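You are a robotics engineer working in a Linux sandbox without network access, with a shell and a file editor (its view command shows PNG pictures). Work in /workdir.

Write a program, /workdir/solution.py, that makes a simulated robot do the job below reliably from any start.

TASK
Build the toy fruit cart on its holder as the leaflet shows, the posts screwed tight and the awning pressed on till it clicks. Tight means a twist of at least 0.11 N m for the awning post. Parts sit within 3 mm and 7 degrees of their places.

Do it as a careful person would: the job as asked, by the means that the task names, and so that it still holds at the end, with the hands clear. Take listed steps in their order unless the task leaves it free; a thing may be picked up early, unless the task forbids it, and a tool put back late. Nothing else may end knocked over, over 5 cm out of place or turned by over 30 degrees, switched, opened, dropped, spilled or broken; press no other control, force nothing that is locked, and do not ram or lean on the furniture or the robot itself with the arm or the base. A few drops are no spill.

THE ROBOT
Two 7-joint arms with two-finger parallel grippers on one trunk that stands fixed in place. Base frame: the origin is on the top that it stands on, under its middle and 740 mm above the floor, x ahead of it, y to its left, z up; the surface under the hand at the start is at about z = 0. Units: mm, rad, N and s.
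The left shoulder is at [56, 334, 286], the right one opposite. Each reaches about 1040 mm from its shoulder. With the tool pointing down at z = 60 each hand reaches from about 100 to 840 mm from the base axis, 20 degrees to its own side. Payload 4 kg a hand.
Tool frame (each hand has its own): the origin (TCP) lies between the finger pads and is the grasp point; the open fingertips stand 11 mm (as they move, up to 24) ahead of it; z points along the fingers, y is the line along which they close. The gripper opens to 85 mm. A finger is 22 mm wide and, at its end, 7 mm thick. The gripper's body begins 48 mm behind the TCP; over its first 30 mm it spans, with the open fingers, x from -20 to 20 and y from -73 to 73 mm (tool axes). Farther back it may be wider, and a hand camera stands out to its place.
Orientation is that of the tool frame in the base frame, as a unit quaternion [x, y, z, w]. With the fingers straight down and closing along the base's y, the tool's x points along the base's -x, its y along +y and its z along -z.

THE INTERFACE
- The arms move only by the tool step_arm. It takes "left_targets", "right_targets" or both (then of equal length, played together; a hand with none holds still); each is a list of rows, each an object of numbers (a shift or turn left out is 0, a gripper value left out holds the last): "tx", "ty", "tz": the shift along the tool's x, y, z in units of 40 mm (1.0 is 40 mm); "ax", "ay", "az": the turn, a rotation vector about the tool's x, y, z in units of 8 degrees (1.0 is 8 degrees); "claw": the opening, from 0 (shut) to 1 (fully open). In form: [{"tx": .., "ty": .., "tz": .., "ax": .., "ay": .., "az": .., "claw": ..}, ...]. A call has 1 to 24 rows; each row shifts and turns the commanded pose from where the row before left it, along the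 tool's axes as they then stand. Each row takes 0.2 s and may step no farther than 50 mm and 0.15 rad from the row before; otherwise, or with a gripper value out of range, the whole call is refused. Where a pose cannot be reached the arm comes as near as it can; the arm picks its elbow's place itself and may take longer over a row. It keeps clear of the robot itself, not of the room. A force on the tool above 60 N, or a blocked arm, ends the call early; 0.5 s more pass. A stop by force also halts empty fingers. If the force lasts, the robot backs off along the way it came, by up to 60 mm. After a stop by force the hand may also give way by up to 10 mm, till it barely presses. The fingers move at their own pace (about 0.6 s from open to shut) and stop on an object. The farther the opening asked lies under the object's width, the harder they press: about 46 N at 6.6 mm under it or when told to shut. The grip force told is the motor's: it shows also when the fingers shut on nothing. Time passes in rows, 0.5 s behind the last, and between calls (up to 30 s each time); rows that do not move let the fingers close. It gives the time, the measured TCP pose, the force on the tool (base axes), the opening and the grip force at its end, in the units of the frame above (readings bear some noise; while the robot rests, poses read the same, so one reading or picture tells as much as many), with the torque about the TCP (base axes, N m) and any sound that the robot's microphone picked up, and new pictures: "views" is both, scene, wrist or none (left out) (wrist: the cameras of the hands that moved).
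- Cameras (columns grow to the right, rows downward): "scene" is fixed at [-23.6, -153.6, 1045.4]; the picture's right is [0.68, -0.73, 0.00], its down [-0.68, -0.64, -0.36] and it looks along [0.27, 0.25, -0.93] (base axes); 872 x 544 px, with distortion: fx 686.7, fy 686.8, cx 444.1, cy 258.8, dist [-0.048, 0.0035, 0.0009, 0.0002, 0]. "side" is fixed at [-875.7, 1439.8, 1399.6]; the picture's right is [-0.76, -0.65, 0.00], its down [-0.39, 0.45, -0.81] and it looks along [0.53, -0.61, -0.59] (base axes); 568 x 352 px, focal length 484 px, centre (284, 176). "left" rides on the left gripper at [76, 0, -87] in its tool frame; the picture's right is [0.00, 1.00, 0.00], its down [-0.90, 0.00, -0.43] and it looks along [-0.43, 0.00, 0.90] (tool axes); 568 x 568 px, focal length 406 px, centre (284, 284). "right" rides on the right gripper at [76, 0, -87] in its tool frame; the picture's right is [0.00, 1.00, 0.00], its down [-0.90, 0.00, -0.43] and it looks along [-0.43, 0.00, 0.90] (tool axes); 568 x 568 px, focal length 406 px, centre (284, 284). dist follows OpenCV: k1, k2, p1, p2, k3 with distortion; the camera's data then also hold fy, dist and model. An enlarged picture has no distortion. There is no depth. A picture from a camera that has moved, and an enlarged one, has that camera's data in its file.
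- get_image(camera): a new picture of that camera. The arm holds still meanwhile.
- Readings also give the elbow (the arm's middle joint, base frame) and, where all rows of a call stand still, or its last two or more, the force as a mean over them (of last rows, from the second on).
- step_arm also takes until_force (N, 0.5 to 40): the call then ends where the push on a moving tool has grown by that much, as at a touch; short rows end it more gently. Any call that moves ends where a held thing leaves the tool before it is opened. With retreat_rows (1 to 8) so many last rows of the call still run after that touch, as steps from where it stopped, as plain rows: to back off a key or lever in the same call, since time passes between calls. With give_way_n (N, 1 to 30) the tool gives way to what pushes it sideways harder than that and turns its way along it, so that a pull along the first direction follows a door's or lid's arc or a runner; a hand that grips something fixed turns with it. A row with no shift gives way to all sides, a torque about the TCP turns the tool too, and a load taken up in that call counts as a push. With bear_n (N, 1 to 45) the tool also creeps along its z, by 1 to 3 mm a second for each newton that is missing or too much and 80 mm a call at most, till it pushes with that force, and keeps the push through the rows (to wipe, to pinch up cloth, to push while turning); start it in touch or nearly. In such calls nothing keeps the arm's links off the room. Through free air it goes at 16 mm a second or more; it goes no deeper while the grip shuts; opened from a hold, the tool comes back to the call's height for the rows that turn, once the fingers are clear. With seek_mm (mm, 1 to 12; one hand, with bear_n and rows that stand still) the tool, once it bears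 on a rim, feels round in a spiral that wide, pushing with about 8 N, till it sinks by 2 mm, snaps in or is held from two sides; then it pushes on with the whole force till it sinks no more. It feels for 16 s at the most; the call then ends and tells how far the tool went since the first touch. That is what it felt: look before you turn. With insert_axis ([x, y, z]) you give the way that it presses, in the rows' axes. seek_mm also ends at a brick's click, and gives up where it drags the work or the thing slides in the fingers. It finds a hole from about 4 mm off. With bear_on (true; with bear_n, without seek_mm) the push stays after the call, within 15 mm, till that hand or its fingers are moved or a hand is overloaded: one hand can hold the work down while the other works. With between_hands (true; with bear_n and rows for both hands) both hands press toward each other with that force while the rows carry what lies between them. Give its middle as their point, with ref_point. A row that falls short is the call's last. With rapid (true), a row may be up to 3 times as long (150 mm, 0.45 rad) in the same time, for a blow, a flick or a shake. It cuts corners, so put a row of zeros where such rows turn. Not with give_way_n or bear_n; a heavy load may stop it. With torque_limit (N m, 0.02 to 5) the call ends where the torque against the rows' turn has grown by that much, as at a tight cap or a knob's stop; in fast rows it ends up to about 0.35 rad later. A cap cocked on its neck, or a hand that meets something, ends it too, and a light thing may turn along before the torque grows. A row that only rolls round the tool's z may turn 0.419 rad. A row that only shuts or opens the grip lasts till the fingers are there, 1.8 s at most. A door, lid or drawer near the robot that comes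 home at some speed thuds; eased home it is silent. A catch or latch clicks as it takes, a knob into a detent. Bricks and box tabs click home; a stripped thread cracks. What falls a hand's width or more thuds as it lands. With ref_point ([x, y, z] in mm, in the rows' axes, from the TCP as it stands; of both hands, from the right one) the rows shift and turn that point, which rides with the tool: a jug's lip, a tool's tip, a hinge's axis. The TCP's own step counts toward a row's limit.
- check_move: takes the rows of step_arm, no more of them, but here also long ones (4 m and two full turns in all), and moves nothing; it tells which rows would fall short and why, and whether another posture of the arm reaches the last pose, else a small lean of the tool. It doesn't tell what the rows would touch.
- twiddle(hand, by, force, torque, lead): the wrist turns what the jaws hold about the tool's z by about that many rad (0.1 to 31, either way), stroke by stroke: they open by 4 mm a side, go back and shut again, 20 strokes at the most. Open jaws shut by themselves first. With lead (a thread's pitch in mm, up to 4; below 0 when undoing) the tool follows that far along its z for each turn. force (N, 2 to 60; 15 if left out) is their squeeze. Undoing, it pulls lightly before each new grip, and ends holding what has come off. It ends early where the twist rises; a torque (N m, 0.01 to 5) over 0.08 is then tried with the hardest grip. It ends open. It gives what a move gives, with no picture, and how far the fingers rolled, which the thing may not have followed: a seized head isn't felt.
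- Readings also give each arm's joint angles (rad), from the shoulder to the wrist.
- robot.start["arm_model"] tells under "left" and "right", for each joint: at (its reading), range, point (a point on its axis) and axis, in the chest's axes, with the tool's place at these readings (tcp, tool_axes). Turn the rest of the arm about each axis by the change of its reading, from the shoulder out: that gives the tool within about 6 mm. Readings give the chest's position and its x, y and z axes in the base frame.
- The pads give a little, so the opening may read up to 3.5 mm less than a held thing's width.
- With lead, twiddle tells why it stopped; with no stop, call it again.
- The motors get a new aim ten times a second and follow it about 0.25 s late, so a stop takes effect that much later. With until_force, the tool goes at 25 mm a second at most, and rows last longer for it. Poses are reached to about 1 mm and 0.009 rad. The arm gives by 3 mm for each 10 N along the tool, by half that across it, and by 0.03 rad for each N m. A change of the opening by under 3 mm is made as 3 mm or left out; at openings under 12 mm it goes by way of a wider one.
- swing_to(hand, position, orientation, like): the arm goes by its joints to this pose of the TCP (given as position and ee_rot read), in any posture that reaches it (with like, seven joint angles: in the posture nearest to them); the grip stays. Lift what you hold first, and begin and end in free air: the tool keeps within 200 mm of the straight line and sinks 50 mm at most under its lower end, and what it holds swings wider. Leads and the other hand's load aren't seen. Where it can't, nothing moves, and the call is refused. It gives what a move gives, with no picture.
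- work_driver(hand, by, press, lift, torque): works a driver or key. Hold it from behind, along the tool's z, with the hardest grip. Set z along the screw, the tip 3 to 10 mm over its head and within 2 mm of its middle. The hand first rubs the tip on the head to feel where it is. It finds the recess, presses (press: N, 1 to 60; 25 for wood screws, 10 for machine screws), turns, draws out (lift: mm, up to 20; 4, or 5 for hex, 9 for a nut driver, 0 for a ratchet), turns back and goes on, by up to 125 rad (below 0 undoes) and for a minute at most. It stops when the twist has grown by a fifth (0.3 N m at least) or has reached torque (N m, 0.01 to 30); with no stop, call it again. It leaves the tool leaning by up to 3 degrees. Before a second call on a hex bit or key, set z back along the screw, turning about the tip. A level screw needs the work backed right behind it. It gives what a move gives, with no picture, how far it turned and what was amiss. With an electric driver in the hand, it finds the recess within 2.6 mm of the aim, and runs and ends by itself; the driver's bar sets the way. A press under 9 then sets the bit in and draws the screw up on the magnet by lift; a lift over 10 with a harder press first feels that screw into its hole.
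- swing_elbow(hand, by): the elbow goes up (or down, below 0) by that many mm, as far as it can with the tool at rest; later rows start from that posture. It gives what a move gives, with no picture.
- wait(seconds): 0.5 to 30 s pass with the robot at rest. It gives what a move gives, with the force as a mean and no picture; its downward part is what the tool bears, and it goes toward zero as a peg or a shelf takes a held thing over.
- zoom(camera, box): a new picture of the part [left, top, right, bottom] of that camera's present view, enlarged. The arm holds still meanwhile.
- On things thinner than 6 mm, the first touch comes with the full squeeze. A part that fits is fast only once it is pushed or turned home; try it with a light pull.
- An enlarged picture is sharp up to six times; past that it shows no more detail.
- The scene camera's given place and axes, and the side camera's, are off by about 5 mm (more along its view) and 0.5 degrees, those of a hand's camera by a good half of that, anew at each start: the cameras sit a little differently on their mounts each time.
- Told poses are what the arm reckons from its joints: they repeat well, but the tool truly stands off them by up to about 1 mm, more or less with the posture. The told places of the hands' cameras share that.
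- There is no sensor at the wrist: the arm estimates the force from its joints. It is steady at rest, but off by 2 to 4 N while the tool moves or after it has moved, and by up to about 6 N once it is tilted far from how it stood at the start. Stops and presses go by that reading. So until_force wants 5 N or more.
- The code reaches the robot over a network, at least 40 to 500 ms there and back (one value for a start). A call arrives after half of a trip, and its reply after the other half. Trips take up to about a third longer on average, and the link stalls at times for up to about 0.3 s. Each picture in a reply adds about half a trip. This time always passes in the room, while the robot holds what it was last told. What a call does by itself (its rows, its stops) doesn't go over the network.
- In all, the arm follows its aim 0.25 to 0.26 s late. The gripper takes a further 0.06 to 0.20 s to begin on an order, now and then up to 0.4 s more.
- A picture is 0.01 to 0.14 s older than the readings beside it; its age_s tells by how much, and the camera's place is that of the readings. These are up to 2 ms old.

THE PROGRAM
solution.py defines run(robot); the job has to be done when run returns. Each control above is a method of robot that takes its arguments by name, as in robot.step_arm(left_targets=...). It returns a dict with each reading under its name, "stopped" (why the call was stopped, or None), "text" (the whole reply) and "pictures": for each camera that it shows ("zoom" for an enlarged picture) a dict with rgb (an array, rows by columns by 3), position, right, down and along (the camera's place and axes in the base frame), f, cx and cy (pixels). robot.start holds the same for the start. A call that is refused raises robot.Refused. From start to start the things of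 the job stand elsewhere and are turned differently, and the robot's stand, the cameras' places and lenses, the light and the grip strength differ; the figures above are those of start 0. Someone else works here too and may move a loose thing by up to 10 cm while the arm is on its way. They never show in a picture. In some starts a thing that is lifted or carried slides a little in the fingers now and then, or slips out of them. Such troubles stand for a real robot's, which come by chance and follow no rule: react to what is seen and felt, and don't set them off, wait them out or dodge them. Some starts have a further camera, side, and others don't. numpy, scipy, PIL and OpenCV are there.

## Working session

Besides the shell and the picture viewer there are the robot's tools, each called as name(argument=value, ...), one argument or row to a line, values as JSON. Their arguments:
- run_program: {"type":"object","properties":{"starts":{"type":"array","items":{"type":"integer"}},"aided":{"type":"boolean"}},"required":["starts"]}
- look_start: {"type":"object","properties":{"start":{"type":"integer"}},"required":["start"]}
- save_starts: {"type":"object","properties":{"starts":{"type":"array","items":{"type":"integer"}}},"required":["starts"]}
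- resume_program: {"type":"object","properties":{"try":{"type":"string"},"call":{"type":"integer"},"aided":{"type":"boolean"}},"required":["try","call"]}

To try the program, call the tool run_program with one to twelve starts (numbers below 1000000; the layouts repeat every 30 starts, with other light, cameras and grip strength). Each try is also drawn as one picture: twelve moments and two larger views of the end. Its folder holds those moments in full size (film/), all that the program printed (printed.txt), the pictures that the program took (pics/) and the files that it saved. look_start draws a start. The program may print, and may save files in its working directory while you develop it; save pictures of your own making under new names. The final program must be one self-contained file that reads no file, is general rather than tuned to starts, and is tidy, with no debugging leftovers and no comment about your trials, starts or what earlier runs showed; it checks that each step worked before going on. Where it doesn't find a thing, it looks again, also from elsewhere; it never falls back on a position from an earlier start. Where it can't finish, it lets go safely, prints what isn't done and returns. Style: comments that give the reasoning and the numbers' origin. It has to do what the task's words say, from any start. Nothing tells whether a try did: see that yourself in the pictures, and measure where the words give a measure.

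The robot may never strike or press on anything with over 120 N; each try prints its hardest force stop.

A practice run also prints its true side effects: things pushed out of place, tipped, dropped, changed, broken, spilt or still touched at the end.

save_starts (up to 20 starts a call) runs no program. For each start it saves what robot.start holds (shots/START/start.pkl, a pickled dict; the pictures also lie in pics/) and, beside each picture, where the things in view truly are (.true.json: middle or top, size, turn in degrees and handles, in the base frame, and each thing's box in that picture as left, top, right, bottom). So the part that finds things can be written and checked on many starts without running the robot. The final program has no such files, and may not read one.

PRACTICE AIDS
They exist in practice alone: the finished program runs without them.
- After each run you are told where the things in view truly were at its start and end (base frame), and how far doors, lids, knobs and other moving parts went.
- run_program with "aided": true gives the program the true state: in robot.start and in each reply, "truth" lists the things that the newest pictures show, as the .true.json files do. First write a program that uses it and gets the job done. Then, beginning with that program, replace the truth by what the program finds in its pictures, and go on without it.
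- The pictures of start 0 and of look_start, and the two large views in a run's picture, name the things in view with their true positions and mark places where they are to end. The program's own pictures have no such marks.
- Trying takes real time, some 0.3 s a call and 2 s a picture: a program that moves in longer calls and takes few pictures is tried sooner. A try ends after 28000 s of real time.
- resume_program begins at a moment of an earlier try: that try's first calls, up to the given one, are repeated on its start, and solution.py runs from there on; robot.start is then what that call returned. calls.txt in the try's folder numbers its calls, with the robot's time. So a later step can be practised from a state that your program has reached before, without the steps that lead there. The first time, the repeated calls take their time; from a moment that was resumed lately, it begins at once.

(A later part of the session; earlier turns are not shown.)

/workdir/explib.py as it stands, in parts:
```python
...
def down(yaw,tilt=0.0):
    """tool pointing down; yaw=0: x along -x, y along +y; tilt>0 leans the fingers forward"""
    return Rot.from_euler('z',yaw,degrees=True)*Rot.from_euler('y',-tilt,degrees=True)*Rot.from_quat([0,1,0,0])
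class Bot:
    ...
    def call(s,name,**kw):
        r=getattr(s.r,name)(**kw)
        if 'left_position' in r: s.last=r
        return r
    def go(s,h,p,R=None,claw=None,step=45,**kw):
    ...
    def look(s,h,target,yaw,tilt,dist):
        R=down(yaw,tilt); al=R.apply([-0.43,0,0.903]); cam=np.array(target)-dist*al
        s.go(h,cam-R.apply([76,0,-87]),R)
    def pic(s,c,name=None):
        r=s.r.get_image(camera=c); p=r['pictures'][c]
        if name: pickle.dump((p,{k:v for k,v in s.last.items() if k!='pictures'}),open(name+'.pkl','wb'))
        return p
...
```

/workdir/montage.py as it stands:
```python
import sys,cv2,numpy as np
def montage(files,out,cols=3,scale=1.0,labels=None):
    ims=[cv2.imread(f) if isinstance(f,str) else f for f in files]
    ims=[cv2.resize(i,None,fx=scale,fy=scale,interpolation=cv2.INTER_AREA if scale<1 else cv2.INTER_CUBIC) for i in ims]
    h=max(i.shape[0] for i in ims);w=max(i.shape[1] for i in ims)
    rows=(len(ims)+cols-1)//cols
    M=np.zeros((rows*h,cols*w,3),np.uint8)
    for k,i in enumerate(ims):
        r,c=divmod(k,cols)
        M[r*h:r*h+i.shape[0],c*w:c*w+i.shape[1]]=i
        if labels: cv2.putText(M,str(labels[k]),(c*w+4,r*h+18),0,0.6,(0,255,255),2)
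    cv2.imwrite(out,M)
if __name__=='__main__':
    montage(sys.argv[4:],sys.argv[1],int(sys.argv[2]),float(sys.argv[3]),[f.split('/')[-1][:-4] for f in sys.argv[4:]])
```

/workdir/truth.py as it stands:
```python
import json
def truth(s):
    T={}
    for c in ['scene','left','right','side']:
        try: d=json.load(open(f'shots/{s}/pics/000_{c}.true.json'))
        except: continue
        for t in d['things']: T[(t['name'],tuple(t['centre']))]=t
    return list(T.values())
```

View /workdir/v/a.png

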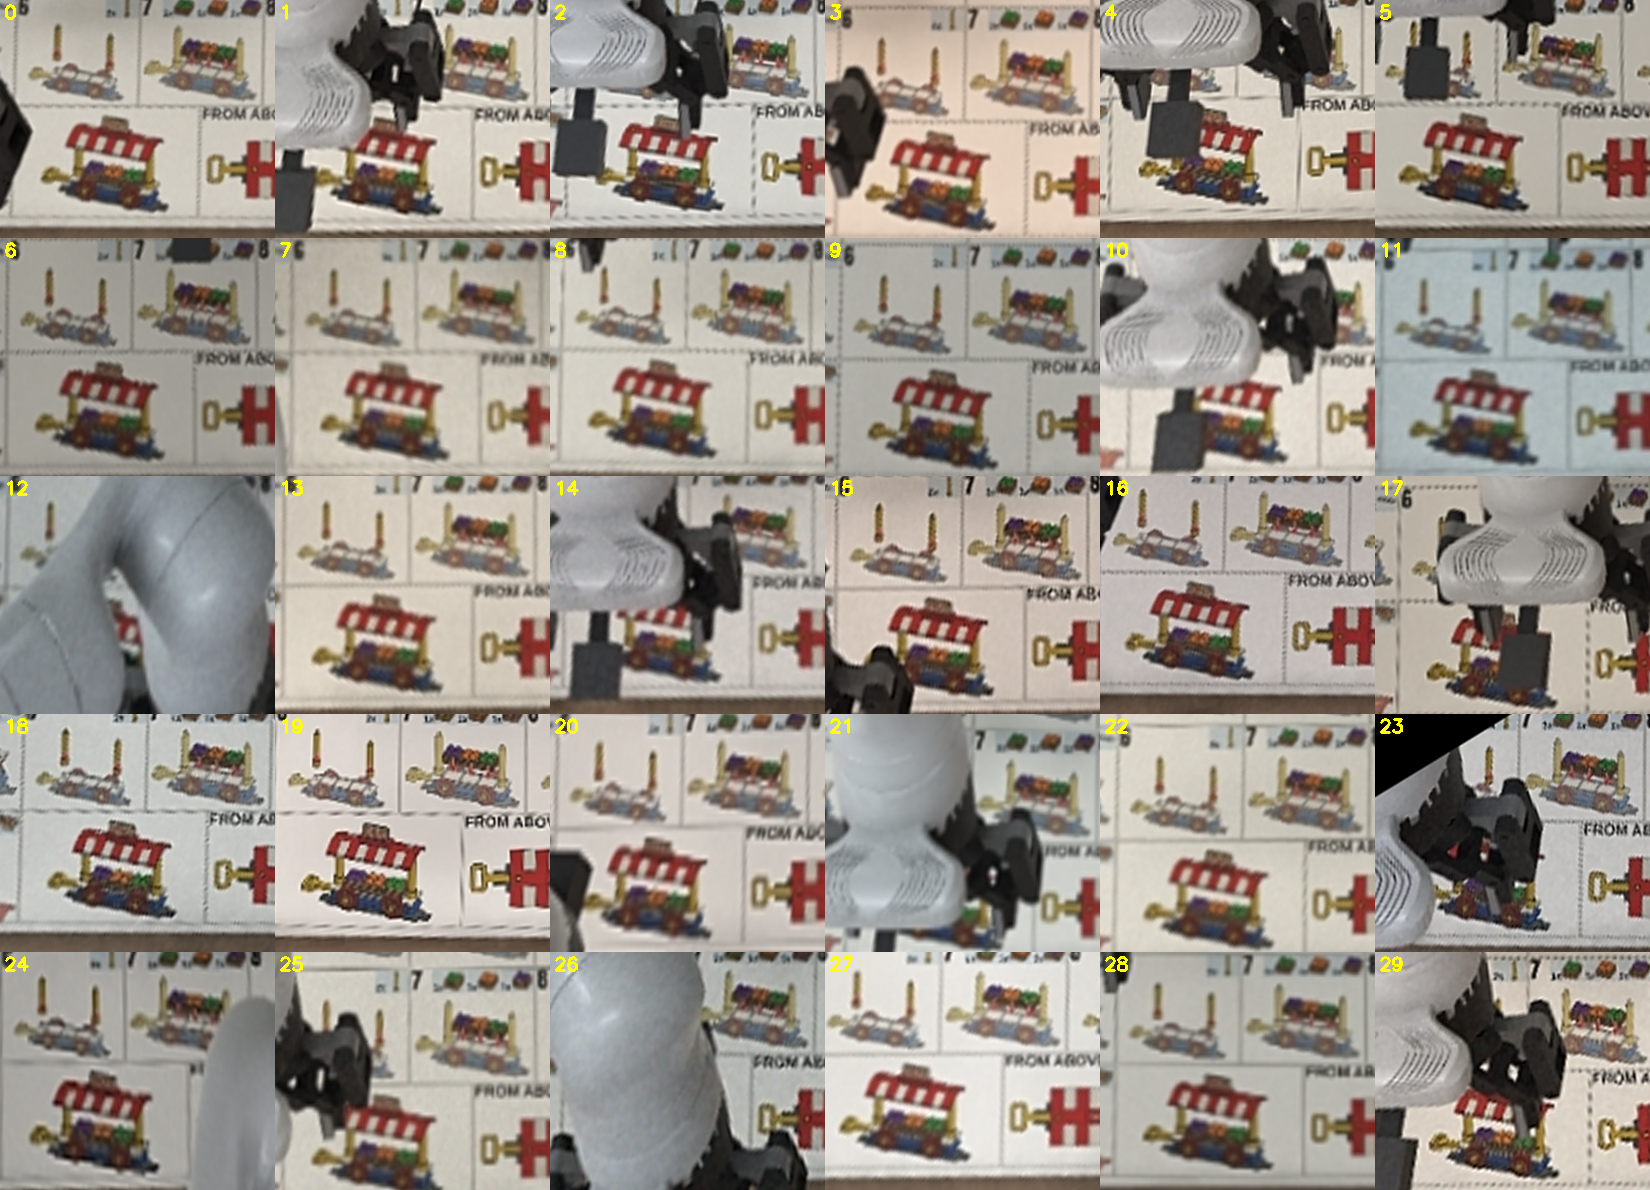

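run_program(
  starts=[0],
)

```text
start 0: the program ran to its end; ended at 62 s after 42 calls; force stops 0; side effects: none; picture: runs/005_start0/film.png
truly, at the start (base frame, mm): cart chassis middle [228.0, 403.0, 21.0], turned -174.0 degrees; wheel set middle [283.0, 280.0, 25.0], turned 54.0 degrees; wheel set middle [43.0, 156.0, 25.0], turned 93.0 degrees; pull handle middle [187.0, 94.0, 8.0], turned 107.0 degrees; cart deck middle [432.0, 80.0, 5.0], turned -96.0 degrees; purple fruit punnet middle [331.0, -336.0, 15.0], turned -38.0 degrees; orange fruit punnet middle [181.0, -25.0, 15.0], turned -55.0 degrees; green fruit punnet middle [92.0, -95.0, 15.0], turned -32.0 degrees; fruit sign middle [422.0, 265.0, 25.0], turned -101.0 degrees; awning post middle [508.0, -259.0, 55.0], turned -105.0 degrees; awning post middle [438.0, -332.0, 55.0], turned -93.0 degrees; striped awning middle [506.0, -148.0, 18.0], turned -10.0 degrees; sign rest middle [422.0, 265.0, 7.0], turned -101.0 degrees; leaflet middle [616.0, 213.0, 133.0], turned -91.0 degrees; wheel rest middle [425.0, 380.0, 15.0], turned -90.0 degrees
truly, at the end (base frame, mm): cart chassis middle [228.0, 403.0, 21.0], turned -174.0 degrees; wheel set middle [283.0, 280.0, 25.0], turned 54.0 degrees; wheel set middle [43.0, 156.0, 25.0], turned 93.0 degrees; pull handle middle [187.0, 94.0, 8.0], turned 107.0 degrees; cart deck middle [432.0, 80.0, 5.0], turned -96.0 degrees; purple fruit punnet middle [331.0, -336.0, 15.0], turned -38.0 degrees; orange fruit punnet middle [181.0, -25.0, 15.0], turned -55.0 degrees; green fruit punnet middle [92.0, -95.0, 15.0], turned -32.0 degrees; fruit sign middle [422.0, 265.0, 25.0], turned -101.0 degrees; awning post middle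 [508.0, -259.0, 55.0], turned -105.0 degrees; awning post middle [438.0, -332.0, 55.0], turned -93.0 degrees; striped awning middle [506.0, -148.0, 18.0], turned -10.0 degrees; wheel rest middle [425.0, 380.0, 15.0], turned -90.0 degrees; sign rest middle [422.0, 265.0, 7.0], turned -101.0 degrees; leaflet middle [616.0, 213.0, 133.0], turned -91.0 degrees; taped carton middle [650.0, 570.0, 55.0], turned -88.0 degrees
right -> [ 400. -400.  300.] err [ 0.3 -0.2  0.4] [ 0.11 -0.11  0.11] F [1.8, 2.0, -0.5] w 85.2 t 2.5
left -> [228.  450.1 216.6] err [-0.9 -0.1  0.2] [-0.24  0.08  0.32] F [-0.8, -0.5, -1.1] w 85.2 t 5.7
left -> [228.  557.2 153.1] err [0.9 1.4 0.9] [ 0.18 -0.15 -0.21] F [0.8, -0.6, 0.7] w 85.2 t 7.9
left -> [330.1 280.  226.6] err [ 0.7 -1.8 -0.2] [ 0.69 -0.11 -0.23] F [-1.8, -0.5, 0.5] w 85.2 t 11.5
left -> [437.2 280.  163.1] err [-1.1  0.6 -1.2] [-0.59  0.53  0.43] F [-2.4, -1.4, -2.1] w 85.2 t 13.8
left -> [469.1 265.  221.6] err [-0.7 -0.6  0.7] [ 0.23 -0.23 -0.46] F [-1.1, 0.2, -1.5] w 85.2 t 16.0
left -> [345.  265.  212.1] err [ 9.5 -0.6  0.6] [ 0.03  2.59 -0.11] F [2.3, -1.0, 0.3] w 85.2 t 18.5
left -> [472.1 380.  216.6] err [-0.3  0.5 -0.4] [-0.23 -0.23  0.23] F [-2.1, -0.2, -2.2] w 85.2 t 21.0
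left -> [348.  380.  207.1] err [12.3  0.7  1.4] [ 0.03  3.42 -0.11] F [0.0, 0.3, -0.9] w 85.2 t 23.2
left -> [479.1  80.  206.6] err [ 1.  -0.2  0.1] [0.   0.34 0.23] F [-0.5, 0.4, -1.1] w 85.2 t 26.9
left -> [355.   80.  197.1] err [-0.1 -0.2 -1.7] [-0.04 -0.28 -0.25] F [1.3, -0.6, 0.5] w 85.2 t 30.1
left -> [377.1  80.  206.6] err [-0.7  0.   0.4] [-0.34  0.23  0.23] F [-1.5, -0.8, -0.5] w 85.2 t 32.4
left -> [253.   80.  197.1] err [-0.   0.6  0.1] [ 0.36 -0.28 -0.01] F [0.6, 0.6, -1.0] w 85.2 t 34.9
left -> [234.1  94.  209.6] err [ 0.2 -0.4  0.1] [ 0.    0.   -0.23] F [1.4, -0.5, -1.1] w 85.2 t 37.3
left -> [341.2  94.  146.1] err [ 0.4  0.5 -0.7] [0.29 0.17 0.15] F [-3.3, 1.3, -2.1] w 85.2 t 40.3
left -> [350. 350. 300.] err [-0.5  0.3 -0.1] [-0.11 -0.11 -0.23] F [-1.9, 0.8, 0.2] w 85.2 t 43.2
right -> [ 506.  -193.2  239.5] err [ 0.1 -0.1 -0.6] [ 0.08  0.08 -0.08] F [-0.1, -1.0, 0.7] w 85.2 t 46.4
right -> [506.  -40.2 216.7] err [ 0.5 -0.3  0.5] [ 0.05 -0.1  -0.05] F [-0.4, 0.3, 1.4] w 85.2 t 48.7
right -> [ 483.2 -332.   276.5] err [-0.1  0.2  0. ] [ 0.23 -0.23  0.11] F [1.4, -0.7, -1.1] w 85.2 t 52.6
right -> [ 330.2 -332.   253.7] err [10.7  0.   3.3] [-0.36  3.02 -0.01] F [0.6, -3.0, 3.1] w 85.2 t 55.9
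right -> [ 366.6 -363.8  236.5] err [ 0.3  0.1 -0.7] [ 0.11 -0.04  0.19] F [0.5, -0.9, 0.9] w 85.2 t 58.6
right -> [ 246.1 -269.7  213.7] err [-0.5 -0.3  0.5] [-0.23 -0.01  0.02] F [0.7, -0.8, 2.0] w 85.2 t 61.0
```

```bash
cd /workdir; python3 -c "
import pickle,numpy as np
from montage import *
def L(n): return pickle.load(open(f'runs/005_start0/{n}.pkl','rb'))[0]['rgb'][::-1,::-1,::-1].copy()
N=[a+b for a in ['chassis','wheel','handle','holder','deck'] for b in ['_a','_b']]
montage([L(n) for n in N],'v/a.png',4,.85,N)
N=[a+b for a in ['sign','rest','awning','post','punnet'] for b in ['_a','_b']]
montage([L(n) for n in N],'v/b.png',4,.85,N)
"
```

```text
(no output)
```

View /workdir/v/a.png

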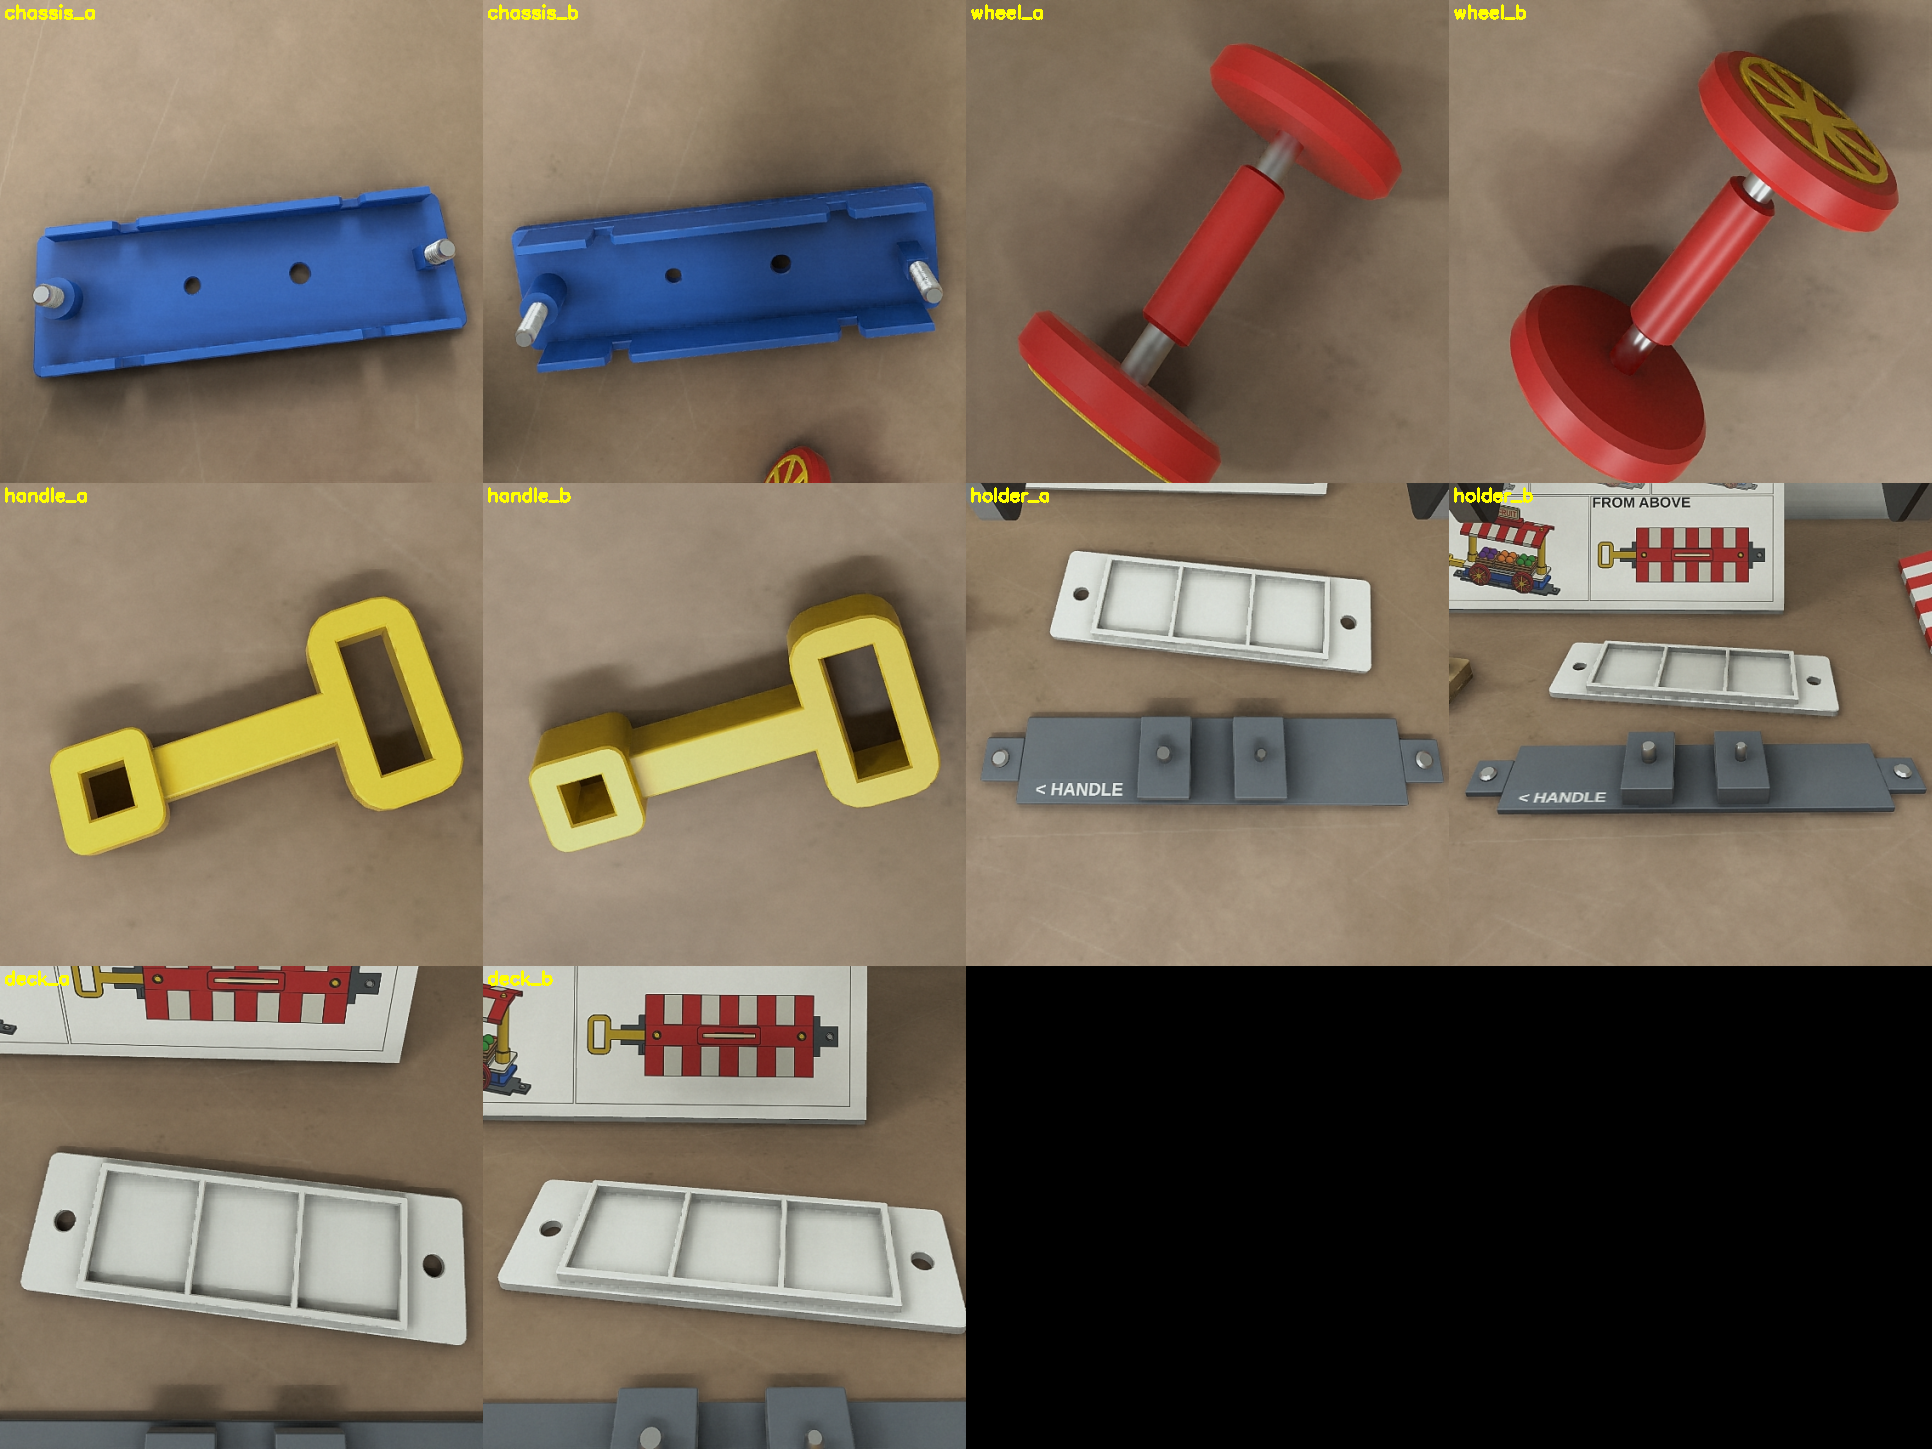

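View /workdir/v/b.png

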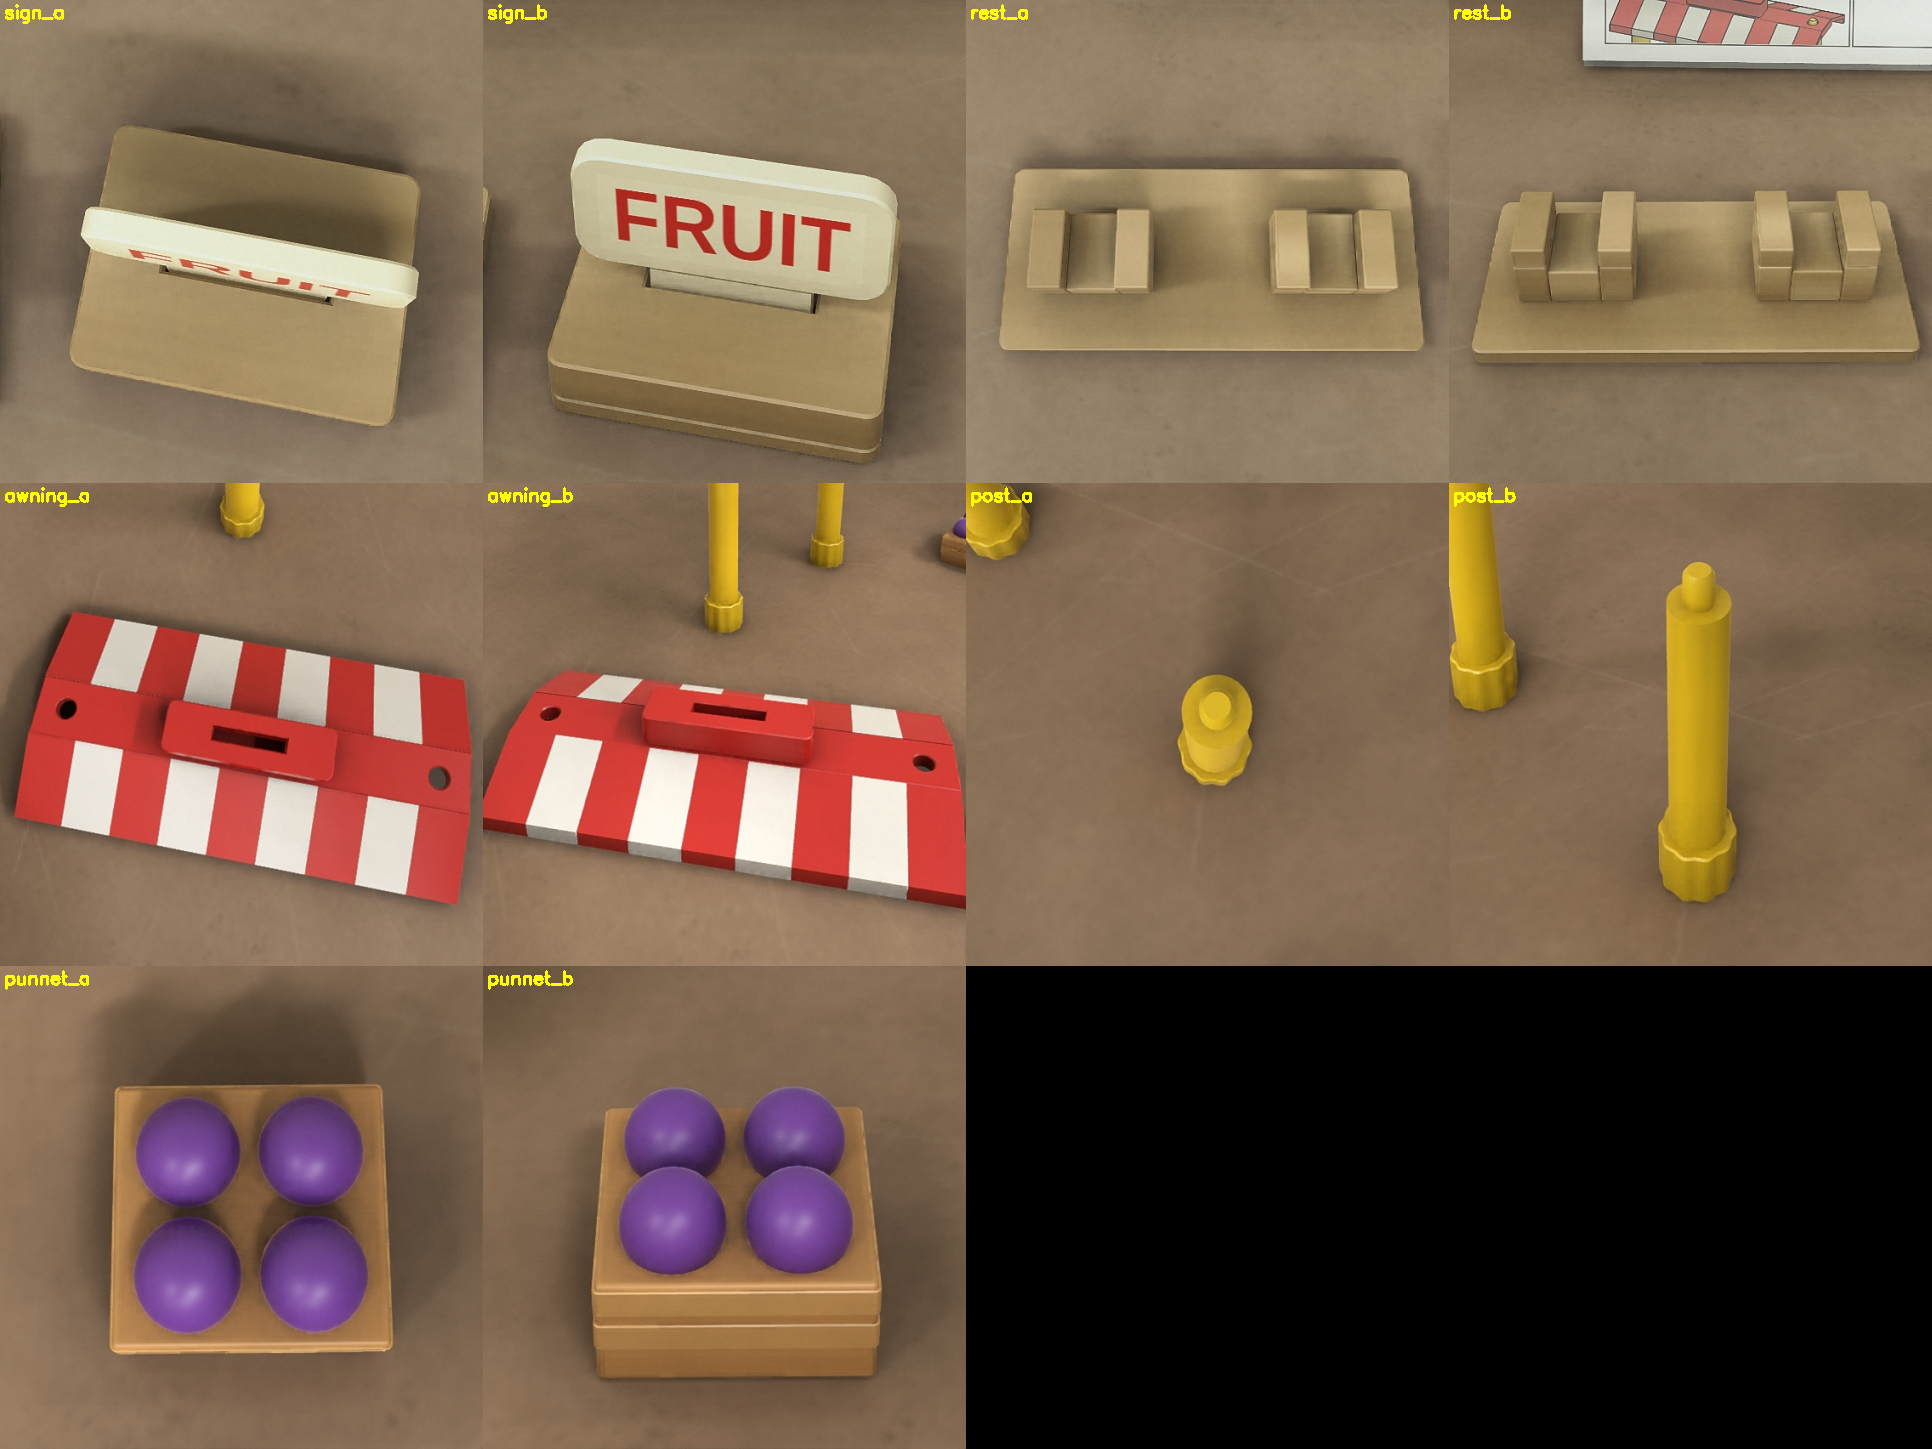

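```bash
cd /workdir; python3 -c "
from truth import *
import numpy as np, collections
D=collections.defaultdict(list)
for s in range(30):
    for t in truth(s): D[t['name']].append((s,*t['centre'],t['yaw'],t['tilt'],*t['size']))
for k,v in D.items():
    a=np.array(v); print(k,len(a),'min',a[:,1:6].min(0),'max',a[:,1:6].max(0),'rmin',np.hypot(a[:,1],a[:,2]).min().round(), set(map(tuple,a[:,6:].tolist())))
for v in D['wheel set']:
    if v[3]>25.5 or v[5]>0: print(v[:6])
"
cat > e4.py <<'E'
def pr(b,h,tag):
    r=b.last; print(tag,r[h+'_position'],r[h+'_ee_rot'],'F',r[h+'_contact_force'],'w',r[h+'_gripper_width'],r[h+'_gripper_force'],'t',r['clock'],r['stopped'])
def run(robot):
    b=Bot(robot); h='right'
    b.go(h,[300,-200,150],down(0))
    for i in range(3): b.call('wait',seconds=0.5); pr(b,h,'wait')
    for i in range(2): b.call('step_arm',right_targets=[{}],views='none'); pr(b,h,'zero')
    for d in [.3,.3,.3,.3,-.3,-.3,-.3,-.3,2,-2,10,-10,40,-40]:
        b.call('step_arm',right_targets=[{'ty':d/40}],views='none'); pr(b,h,f'ty {d}')
    for d in [.3,.3,.3,-.3,-.3,-.3]:
        b.call('step_arm',right_targets=[{'az':d/8}],views='none'); pr(b,h,f'az {d}')
    for w in [85,60,44,20,0]:
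        b.go(h,[300,-200,35],down(0),claw=w); b.call('step_arm',right_targets=[{}]*3,views='none')
        b.call('step_arm',right_targets=[{'tz':1/40}]*24+[][:0],until_force=5,views='none'); pr(b,h,f'touch {w}')
        if not b.last['stopped']:
            b.call('step_arm',right_targets=[{'tz':1/40}]*10,until_force=5,views='none'); pr(b,h,f'touch {w}')
        if w==85: print(b.last['text'])
        b.call('wait',seconds=0.5); pr(b,h,'  wait')
        b.call('step_arm',right_targets=[{'tz':-1/40}],views='none'); pr(b,h,'  up1')
        b.call('step_arm',right_targets=[{'tz':-1/40}],views='none'); pr(b,h,'  up1')
        b.go(h,[300,-200,60],down(0))
    r=robot.check_move(right_targets=[{'az':20},{'az':20},{'tx':-20}]); print(r)
    # gripper seen from the other hand
    b.go(h,[330,-130,200],down(0),claw=85)
    b.look('left',[330,-130,255],-90,62,330)
    for yaw,w in [(0,85),(90,85),(90,58),(90,44),(90,14),(90,0)]:
        b.go(h,[330,-130,200],down(yaw),claw=w); b.call('wait',seconds=1)
        b.pic('left',f'g{yaw}_{w}'); 
        if yaw: b.pic('right',f'own{w}')
E
cat explib.py e4.py > solution.py
```

```text
cart chassis 30 min [ 144.   18.   21. -174.    0.] max [327. 457.  21. 178.   0.] rmin 160.0 {(186.0, 58.0, 41.0)}
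wheel set 60 min [ -22.  -43.   25. -167.    0.] max [499. 560.  27. 180. 160.] rmin 140.0 {(49.0, 82.0, 49.0)}
pull handle 30 min [  13. -195.    8. -176.    0.] max [308. 297.   8. 171.   0.] rmin 95.0 {(88.0, 43.0, 16.0)}
cart deck 30 min [ 332. -172.    5. -102.    0.] max [473.  89.   5. -79.   0.] rmin 332.0 {(186.0, 58.0, 10.0)}
purple fruit punnet 30 min [  67. -492.   15. -157.    0.] max [645. 107.  15. 178.   0.] rmin 166.0 {(40.0, 44.0, 30.0)}
orange fruit punnet 30 min [  48. -413.   15. -175.    0.] max [588.  39.  15. 170.   0.] rmin 120.0 {(40.0, 44.0, 30.0)}
green fruit punnet 30 min [  54. -473.   15. -176.    0.] max [515.  51.  15. 180.   0.] rmin 132.0 {(40.0, 44.0, 30.0)}
fruit sign 30 min [ 317.   34.   25. -113.    0.] max [468. 302.  25. -57.   0.] rmin 370.0 {(58.0, 5.0, 42.0)}
awning post 60 min [ 229. -502.   55. -125.    0.] max [ 557. -150.   55.  -51.    0.] rmin 302.0 {(22.0, 22.0, 110.0)}
striped awning 30 min [ 437. -377.   18. -178.    0.] max [ 629. -148.   18.  174.    0.] rmin 507.0 {(186.0, 90.0, 35.0)}
sign rest 30 min [ 317.   34.    7. -113.    0.] max [468. 302.   7. -57.   0.] rmin 370.0 {(60.0, 44.0, 14.0)}
leaflet 30 min [515.  38. 133. -92.   0.] max [619. 270. 133. -88.   0.] rmin 537.0 {(420.0, 193.0, 265.0)}
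wheel rest 28 min [ 308.  202.   15. -106.    0.] max [467. 446.  15. -66.   0.] rmin 468.0 {(130.0, 54.0, 30.0)}
taped carton 11 min [600. 420.  55. -88.   0.] max [650. 520.  55. -88.   0.] rmin 762.0 {(240.0, 130.0, 110.0)}
(3, 459.0, 248.0, 26.0, -93.0, 0)
(4, 421.0, 339.0, 26.0, -86.0, 0)
(4, 363.0, 141.0, 27.0, -15.0, 3)
(6, 435.0, 379.0, 25.0, 63.0, 118)
(7, 412.0, 282.0, 26.0, -81.0, 0)
(11, 455.0, 301.0, 26.0, -76.0, 0)
(14, 332.0, 98.0, 27.0, -91.0, 3)
(14, 426.0, 334.0, 26.0, -95.0, 0)
(16, 237.0, 95.0, 25.0, 167.0, 131)
(16, 454.0, 213.0, 26.0, -106.0, 0)
(19, 376.0, 12.0, 27.0, 82.0, 3)
(20, 372.0, 141.0, 27.0, -30.0, 3)
(23, 475.0, 286.0, 25.0, 171.0, 160)
(23, 298.0, 230.0, 25.0, -51.0, 152)
(26, 221.0, -43.0, 25.0, 180.0, 124)
(27, 305.0, 410.0, 26.0, -96.0, 0)
(28, 371.0, 44.0, 27.0, -75.0, 3)
(29, 342.0, 137.0, 27.0, -167.0, 3)
```

run_program(
  starts=[0],
)

```text
start 0: the program ran to its end; ended at 117 s after 88 calls; force stops 0; side effects: none; picture: runs/006_start0/film.png
truly, at the start (base frame, mm): cart chassis middle [228.0, 403.0, 21.0], turned -174.0 degrees; wheel set middle [283.0, 280.0, 25.0], turned 54.0 degrees; wheel set middle [43.0, 156.0, 25.0], turned 93.0 degrees; pull handle middle [187.0, 94.0, 8.0], turned 107.0 degrees; cart deck middle [432.0, 80.0, 5.0], turned -96.0 degrees; purple fruit punnet middle [331.0, -336.0, 15.0], turned -38.0 degrees; orange fruit punnet middle [181.0, -25.0, 15.0], turned -55.0 degrees; green fruit punnet middle [92.0, -95.0, 15.0], turned -32.0 degrees; fruit sign middle [422.0, 265.0, 25.0], turned -101.0 degrees; awning post middle [508.0, -259.0, 55.0], turned -105.0 degrees; awning post middle [438.0, -332.0, 55.0], turned -93.0 degrees; striped awning middle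 [506.0, -148.0, 18.0], turned -10.0 degrees; sign rest middle [422.0, 265.0, 7.0], turned -101.0 degrees; leaflet middle [616.0, 213.0, 133.0], turned -91.0 degrees; wheel rest middle [425.0, 380.0, 15.0], turned -90.0 degrees
truly, at the end (base frame, mm): cart chassis middle [228.0, 403.0, 21.0], turned -174.0 degrees; wheel set middle [283.0, 280.0, 25.0], turned 54.0 degrees; wheel set middle [43.0, 156.0, 25.0], turned 93.0 degrees; pull handle middle [187.0, 94.0, 8.0], turned 107.0 degrees; cart deck middle [432.0, 80.0, 5.0], turned -96.0 degrees; purple fruit punnet middle [331.0, -336.0, 15.0], turned -38.0 degrees; orange fruit punnet middle [181.0, -25.0, 15.0], turned -55.0 degrees; green fruit punnet middle [92.0, -95.0, 15.0], turned -32.0 degrees; fruit sign middle [422.0, 265.0, 25.0], turned -101.0 degrees; awning post middle [508.0, -259.0, 55.0], turned -105.0 degrees; awning post middle [438.0, -332.0, 55.0], turned -93.0 degrees; striped awning middle [506.0, -148.0, 18.0], turned -10.0 degrees; sign rest middle [422.0, 265.0, 7.0], turned -101.0 degrees; leaflet middle [616.0, 213.0, 133.0], turned -91.0 degrees; wheel rest middle [425.0, 380.0, 15.0], turned -90.0 degrees
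7 stopped in row 14 (right hand): the force on the tool changed by as much as was asked; the commanded pose now lies on the row's line, as far along as the tool got
  wait [299.8, -200.0, 24.1] [0.001, 1.0, 0.0, 0.0] F [1.4, 0.4, 0.7] w 20.1 0.1 t 72.0 None
  up1 [299.6, -199.9, 25.4] [0.001, 1.0, 0.0, 0.0] F [1.7, -1.0, 0.0] w 20.1 0.2 t 73.0 None
  up1 [299.8, -200.0, 26.2] [0.001, 1.0, 0.0, 0.0] F [1.5, -0.6, 0.6] w 20.1 0.1 t 74.0 None
right -> [ 300. -200.   60.] err [ 0.5 -0.6 -0.5] [-0.11 -0.11  0.23] F [0.3, -1.5, 0.6] w 20.1 t 75.0
right -> [ 300. -200.   35.] err [-0.5  0.3  0.6] [ 0.    0.34 -0.23] F [1.3, -1.9, -0.2] w 0.0 t 76.5
touch 0 [299.7, -198.9, 23.9] [0.002, 1.0, 0.0, -0.003] F [0.1, -0.9, 0.8] w 0.0 34.7 t 81.4 stopped in row 13 (right hand): the force on the tool changed by as much as was asked; the commanded pose now lies on the row's line, as far along as the tool got
  wait [299.7, -199.0, 23.9] [0.002, 1.0, 0.0, -0.003] F [0.3, -1.0, 0.6] w 0.0 34.7 t 82.7 None
  up1 [299.8, -199.3, 25.1] [0.002, 1.0, 0.0, -0.003] F [0.1, -0.7, 1.0] w 0.0 35.1 t 83.7 None
  up1 [299.7, -199.2, 25.9] [0.002, 1.0, 0.0, -0.003] F [-0.3, -0.1, 0.0] w 0.0 34.3 t 84.6 None
right -> [ 300. -200.   60.] err [-0.3 -0.6  0.5] [ 0.23 -0.23  0.34] F [1.4, -0.4, 0.0] w 0.0 t 85.6
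{'stopped': None, 'text': 'right hand would fall short: row 3 (row 3: joint 4, 7 at its end (1 is at the shoulder); short by 338.0 mm and 0.0 rad; no clear posture reaches the last pose from here)', 'right hand would fall short': 'row 3 (row 3: joint 4, 7 at its end (1 is at the shoulder); short by 338.0 mm and 0.0 rad; no clear posture reaches the last pose from here)', 'pictures': {}}
right -> [ 330. -130.  200.] err [-0.1  0.8 -0.8] [ 0.    0.23 -0.23] F [1.1, -0.1, 0.7] w 84.8 t 87.5
left -> [330.   87.2 295.9] err [ 0.  -0.2  0. ] [-0.16 -0.04 -0.07] F [0.0, -2.6, 0.4] w 85.2 t 91.1
right -> [ 330. -130.  200.] err [-0.3  1.   0.4] [ 0.    0.11 -0.11] F [1.6, -0.7, -1.0] w 84.8 t 92.2
right -> [ 330. -130.  200.] err [0.8 0.  0.5] [0.08 0.08 0.  ] F [0.2, 1.6, 0.7] w 84.8 t 97.6
right -> [ 330. -130.  200.] err [-0.6 -0.1  0.7] [0.08 0.08 0.  ] F [0.2, -0.7, -0.7] w 58.0 t 101.8
right -> [ 330. -130.  200.] err [ 0.   0.3 -0.4] [0.08 0.08 0.  ] F [0.2, -0.7, 0.1] w 44.0 t 106.0
right -> [ 330. -130.  200.] err [ 0.2  0.  -0.2] [0.08 0.08 0.  ] F [0.7, -0.6, 1.6] w 13.9 t 110.1
right -> [ 330. -130.  200.] err [-0.6 -0.7 -0.1] [-0.16 -0.16  0.  ] F [0.2, -0.4, 0.1] w 0.0 t 114.3
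```

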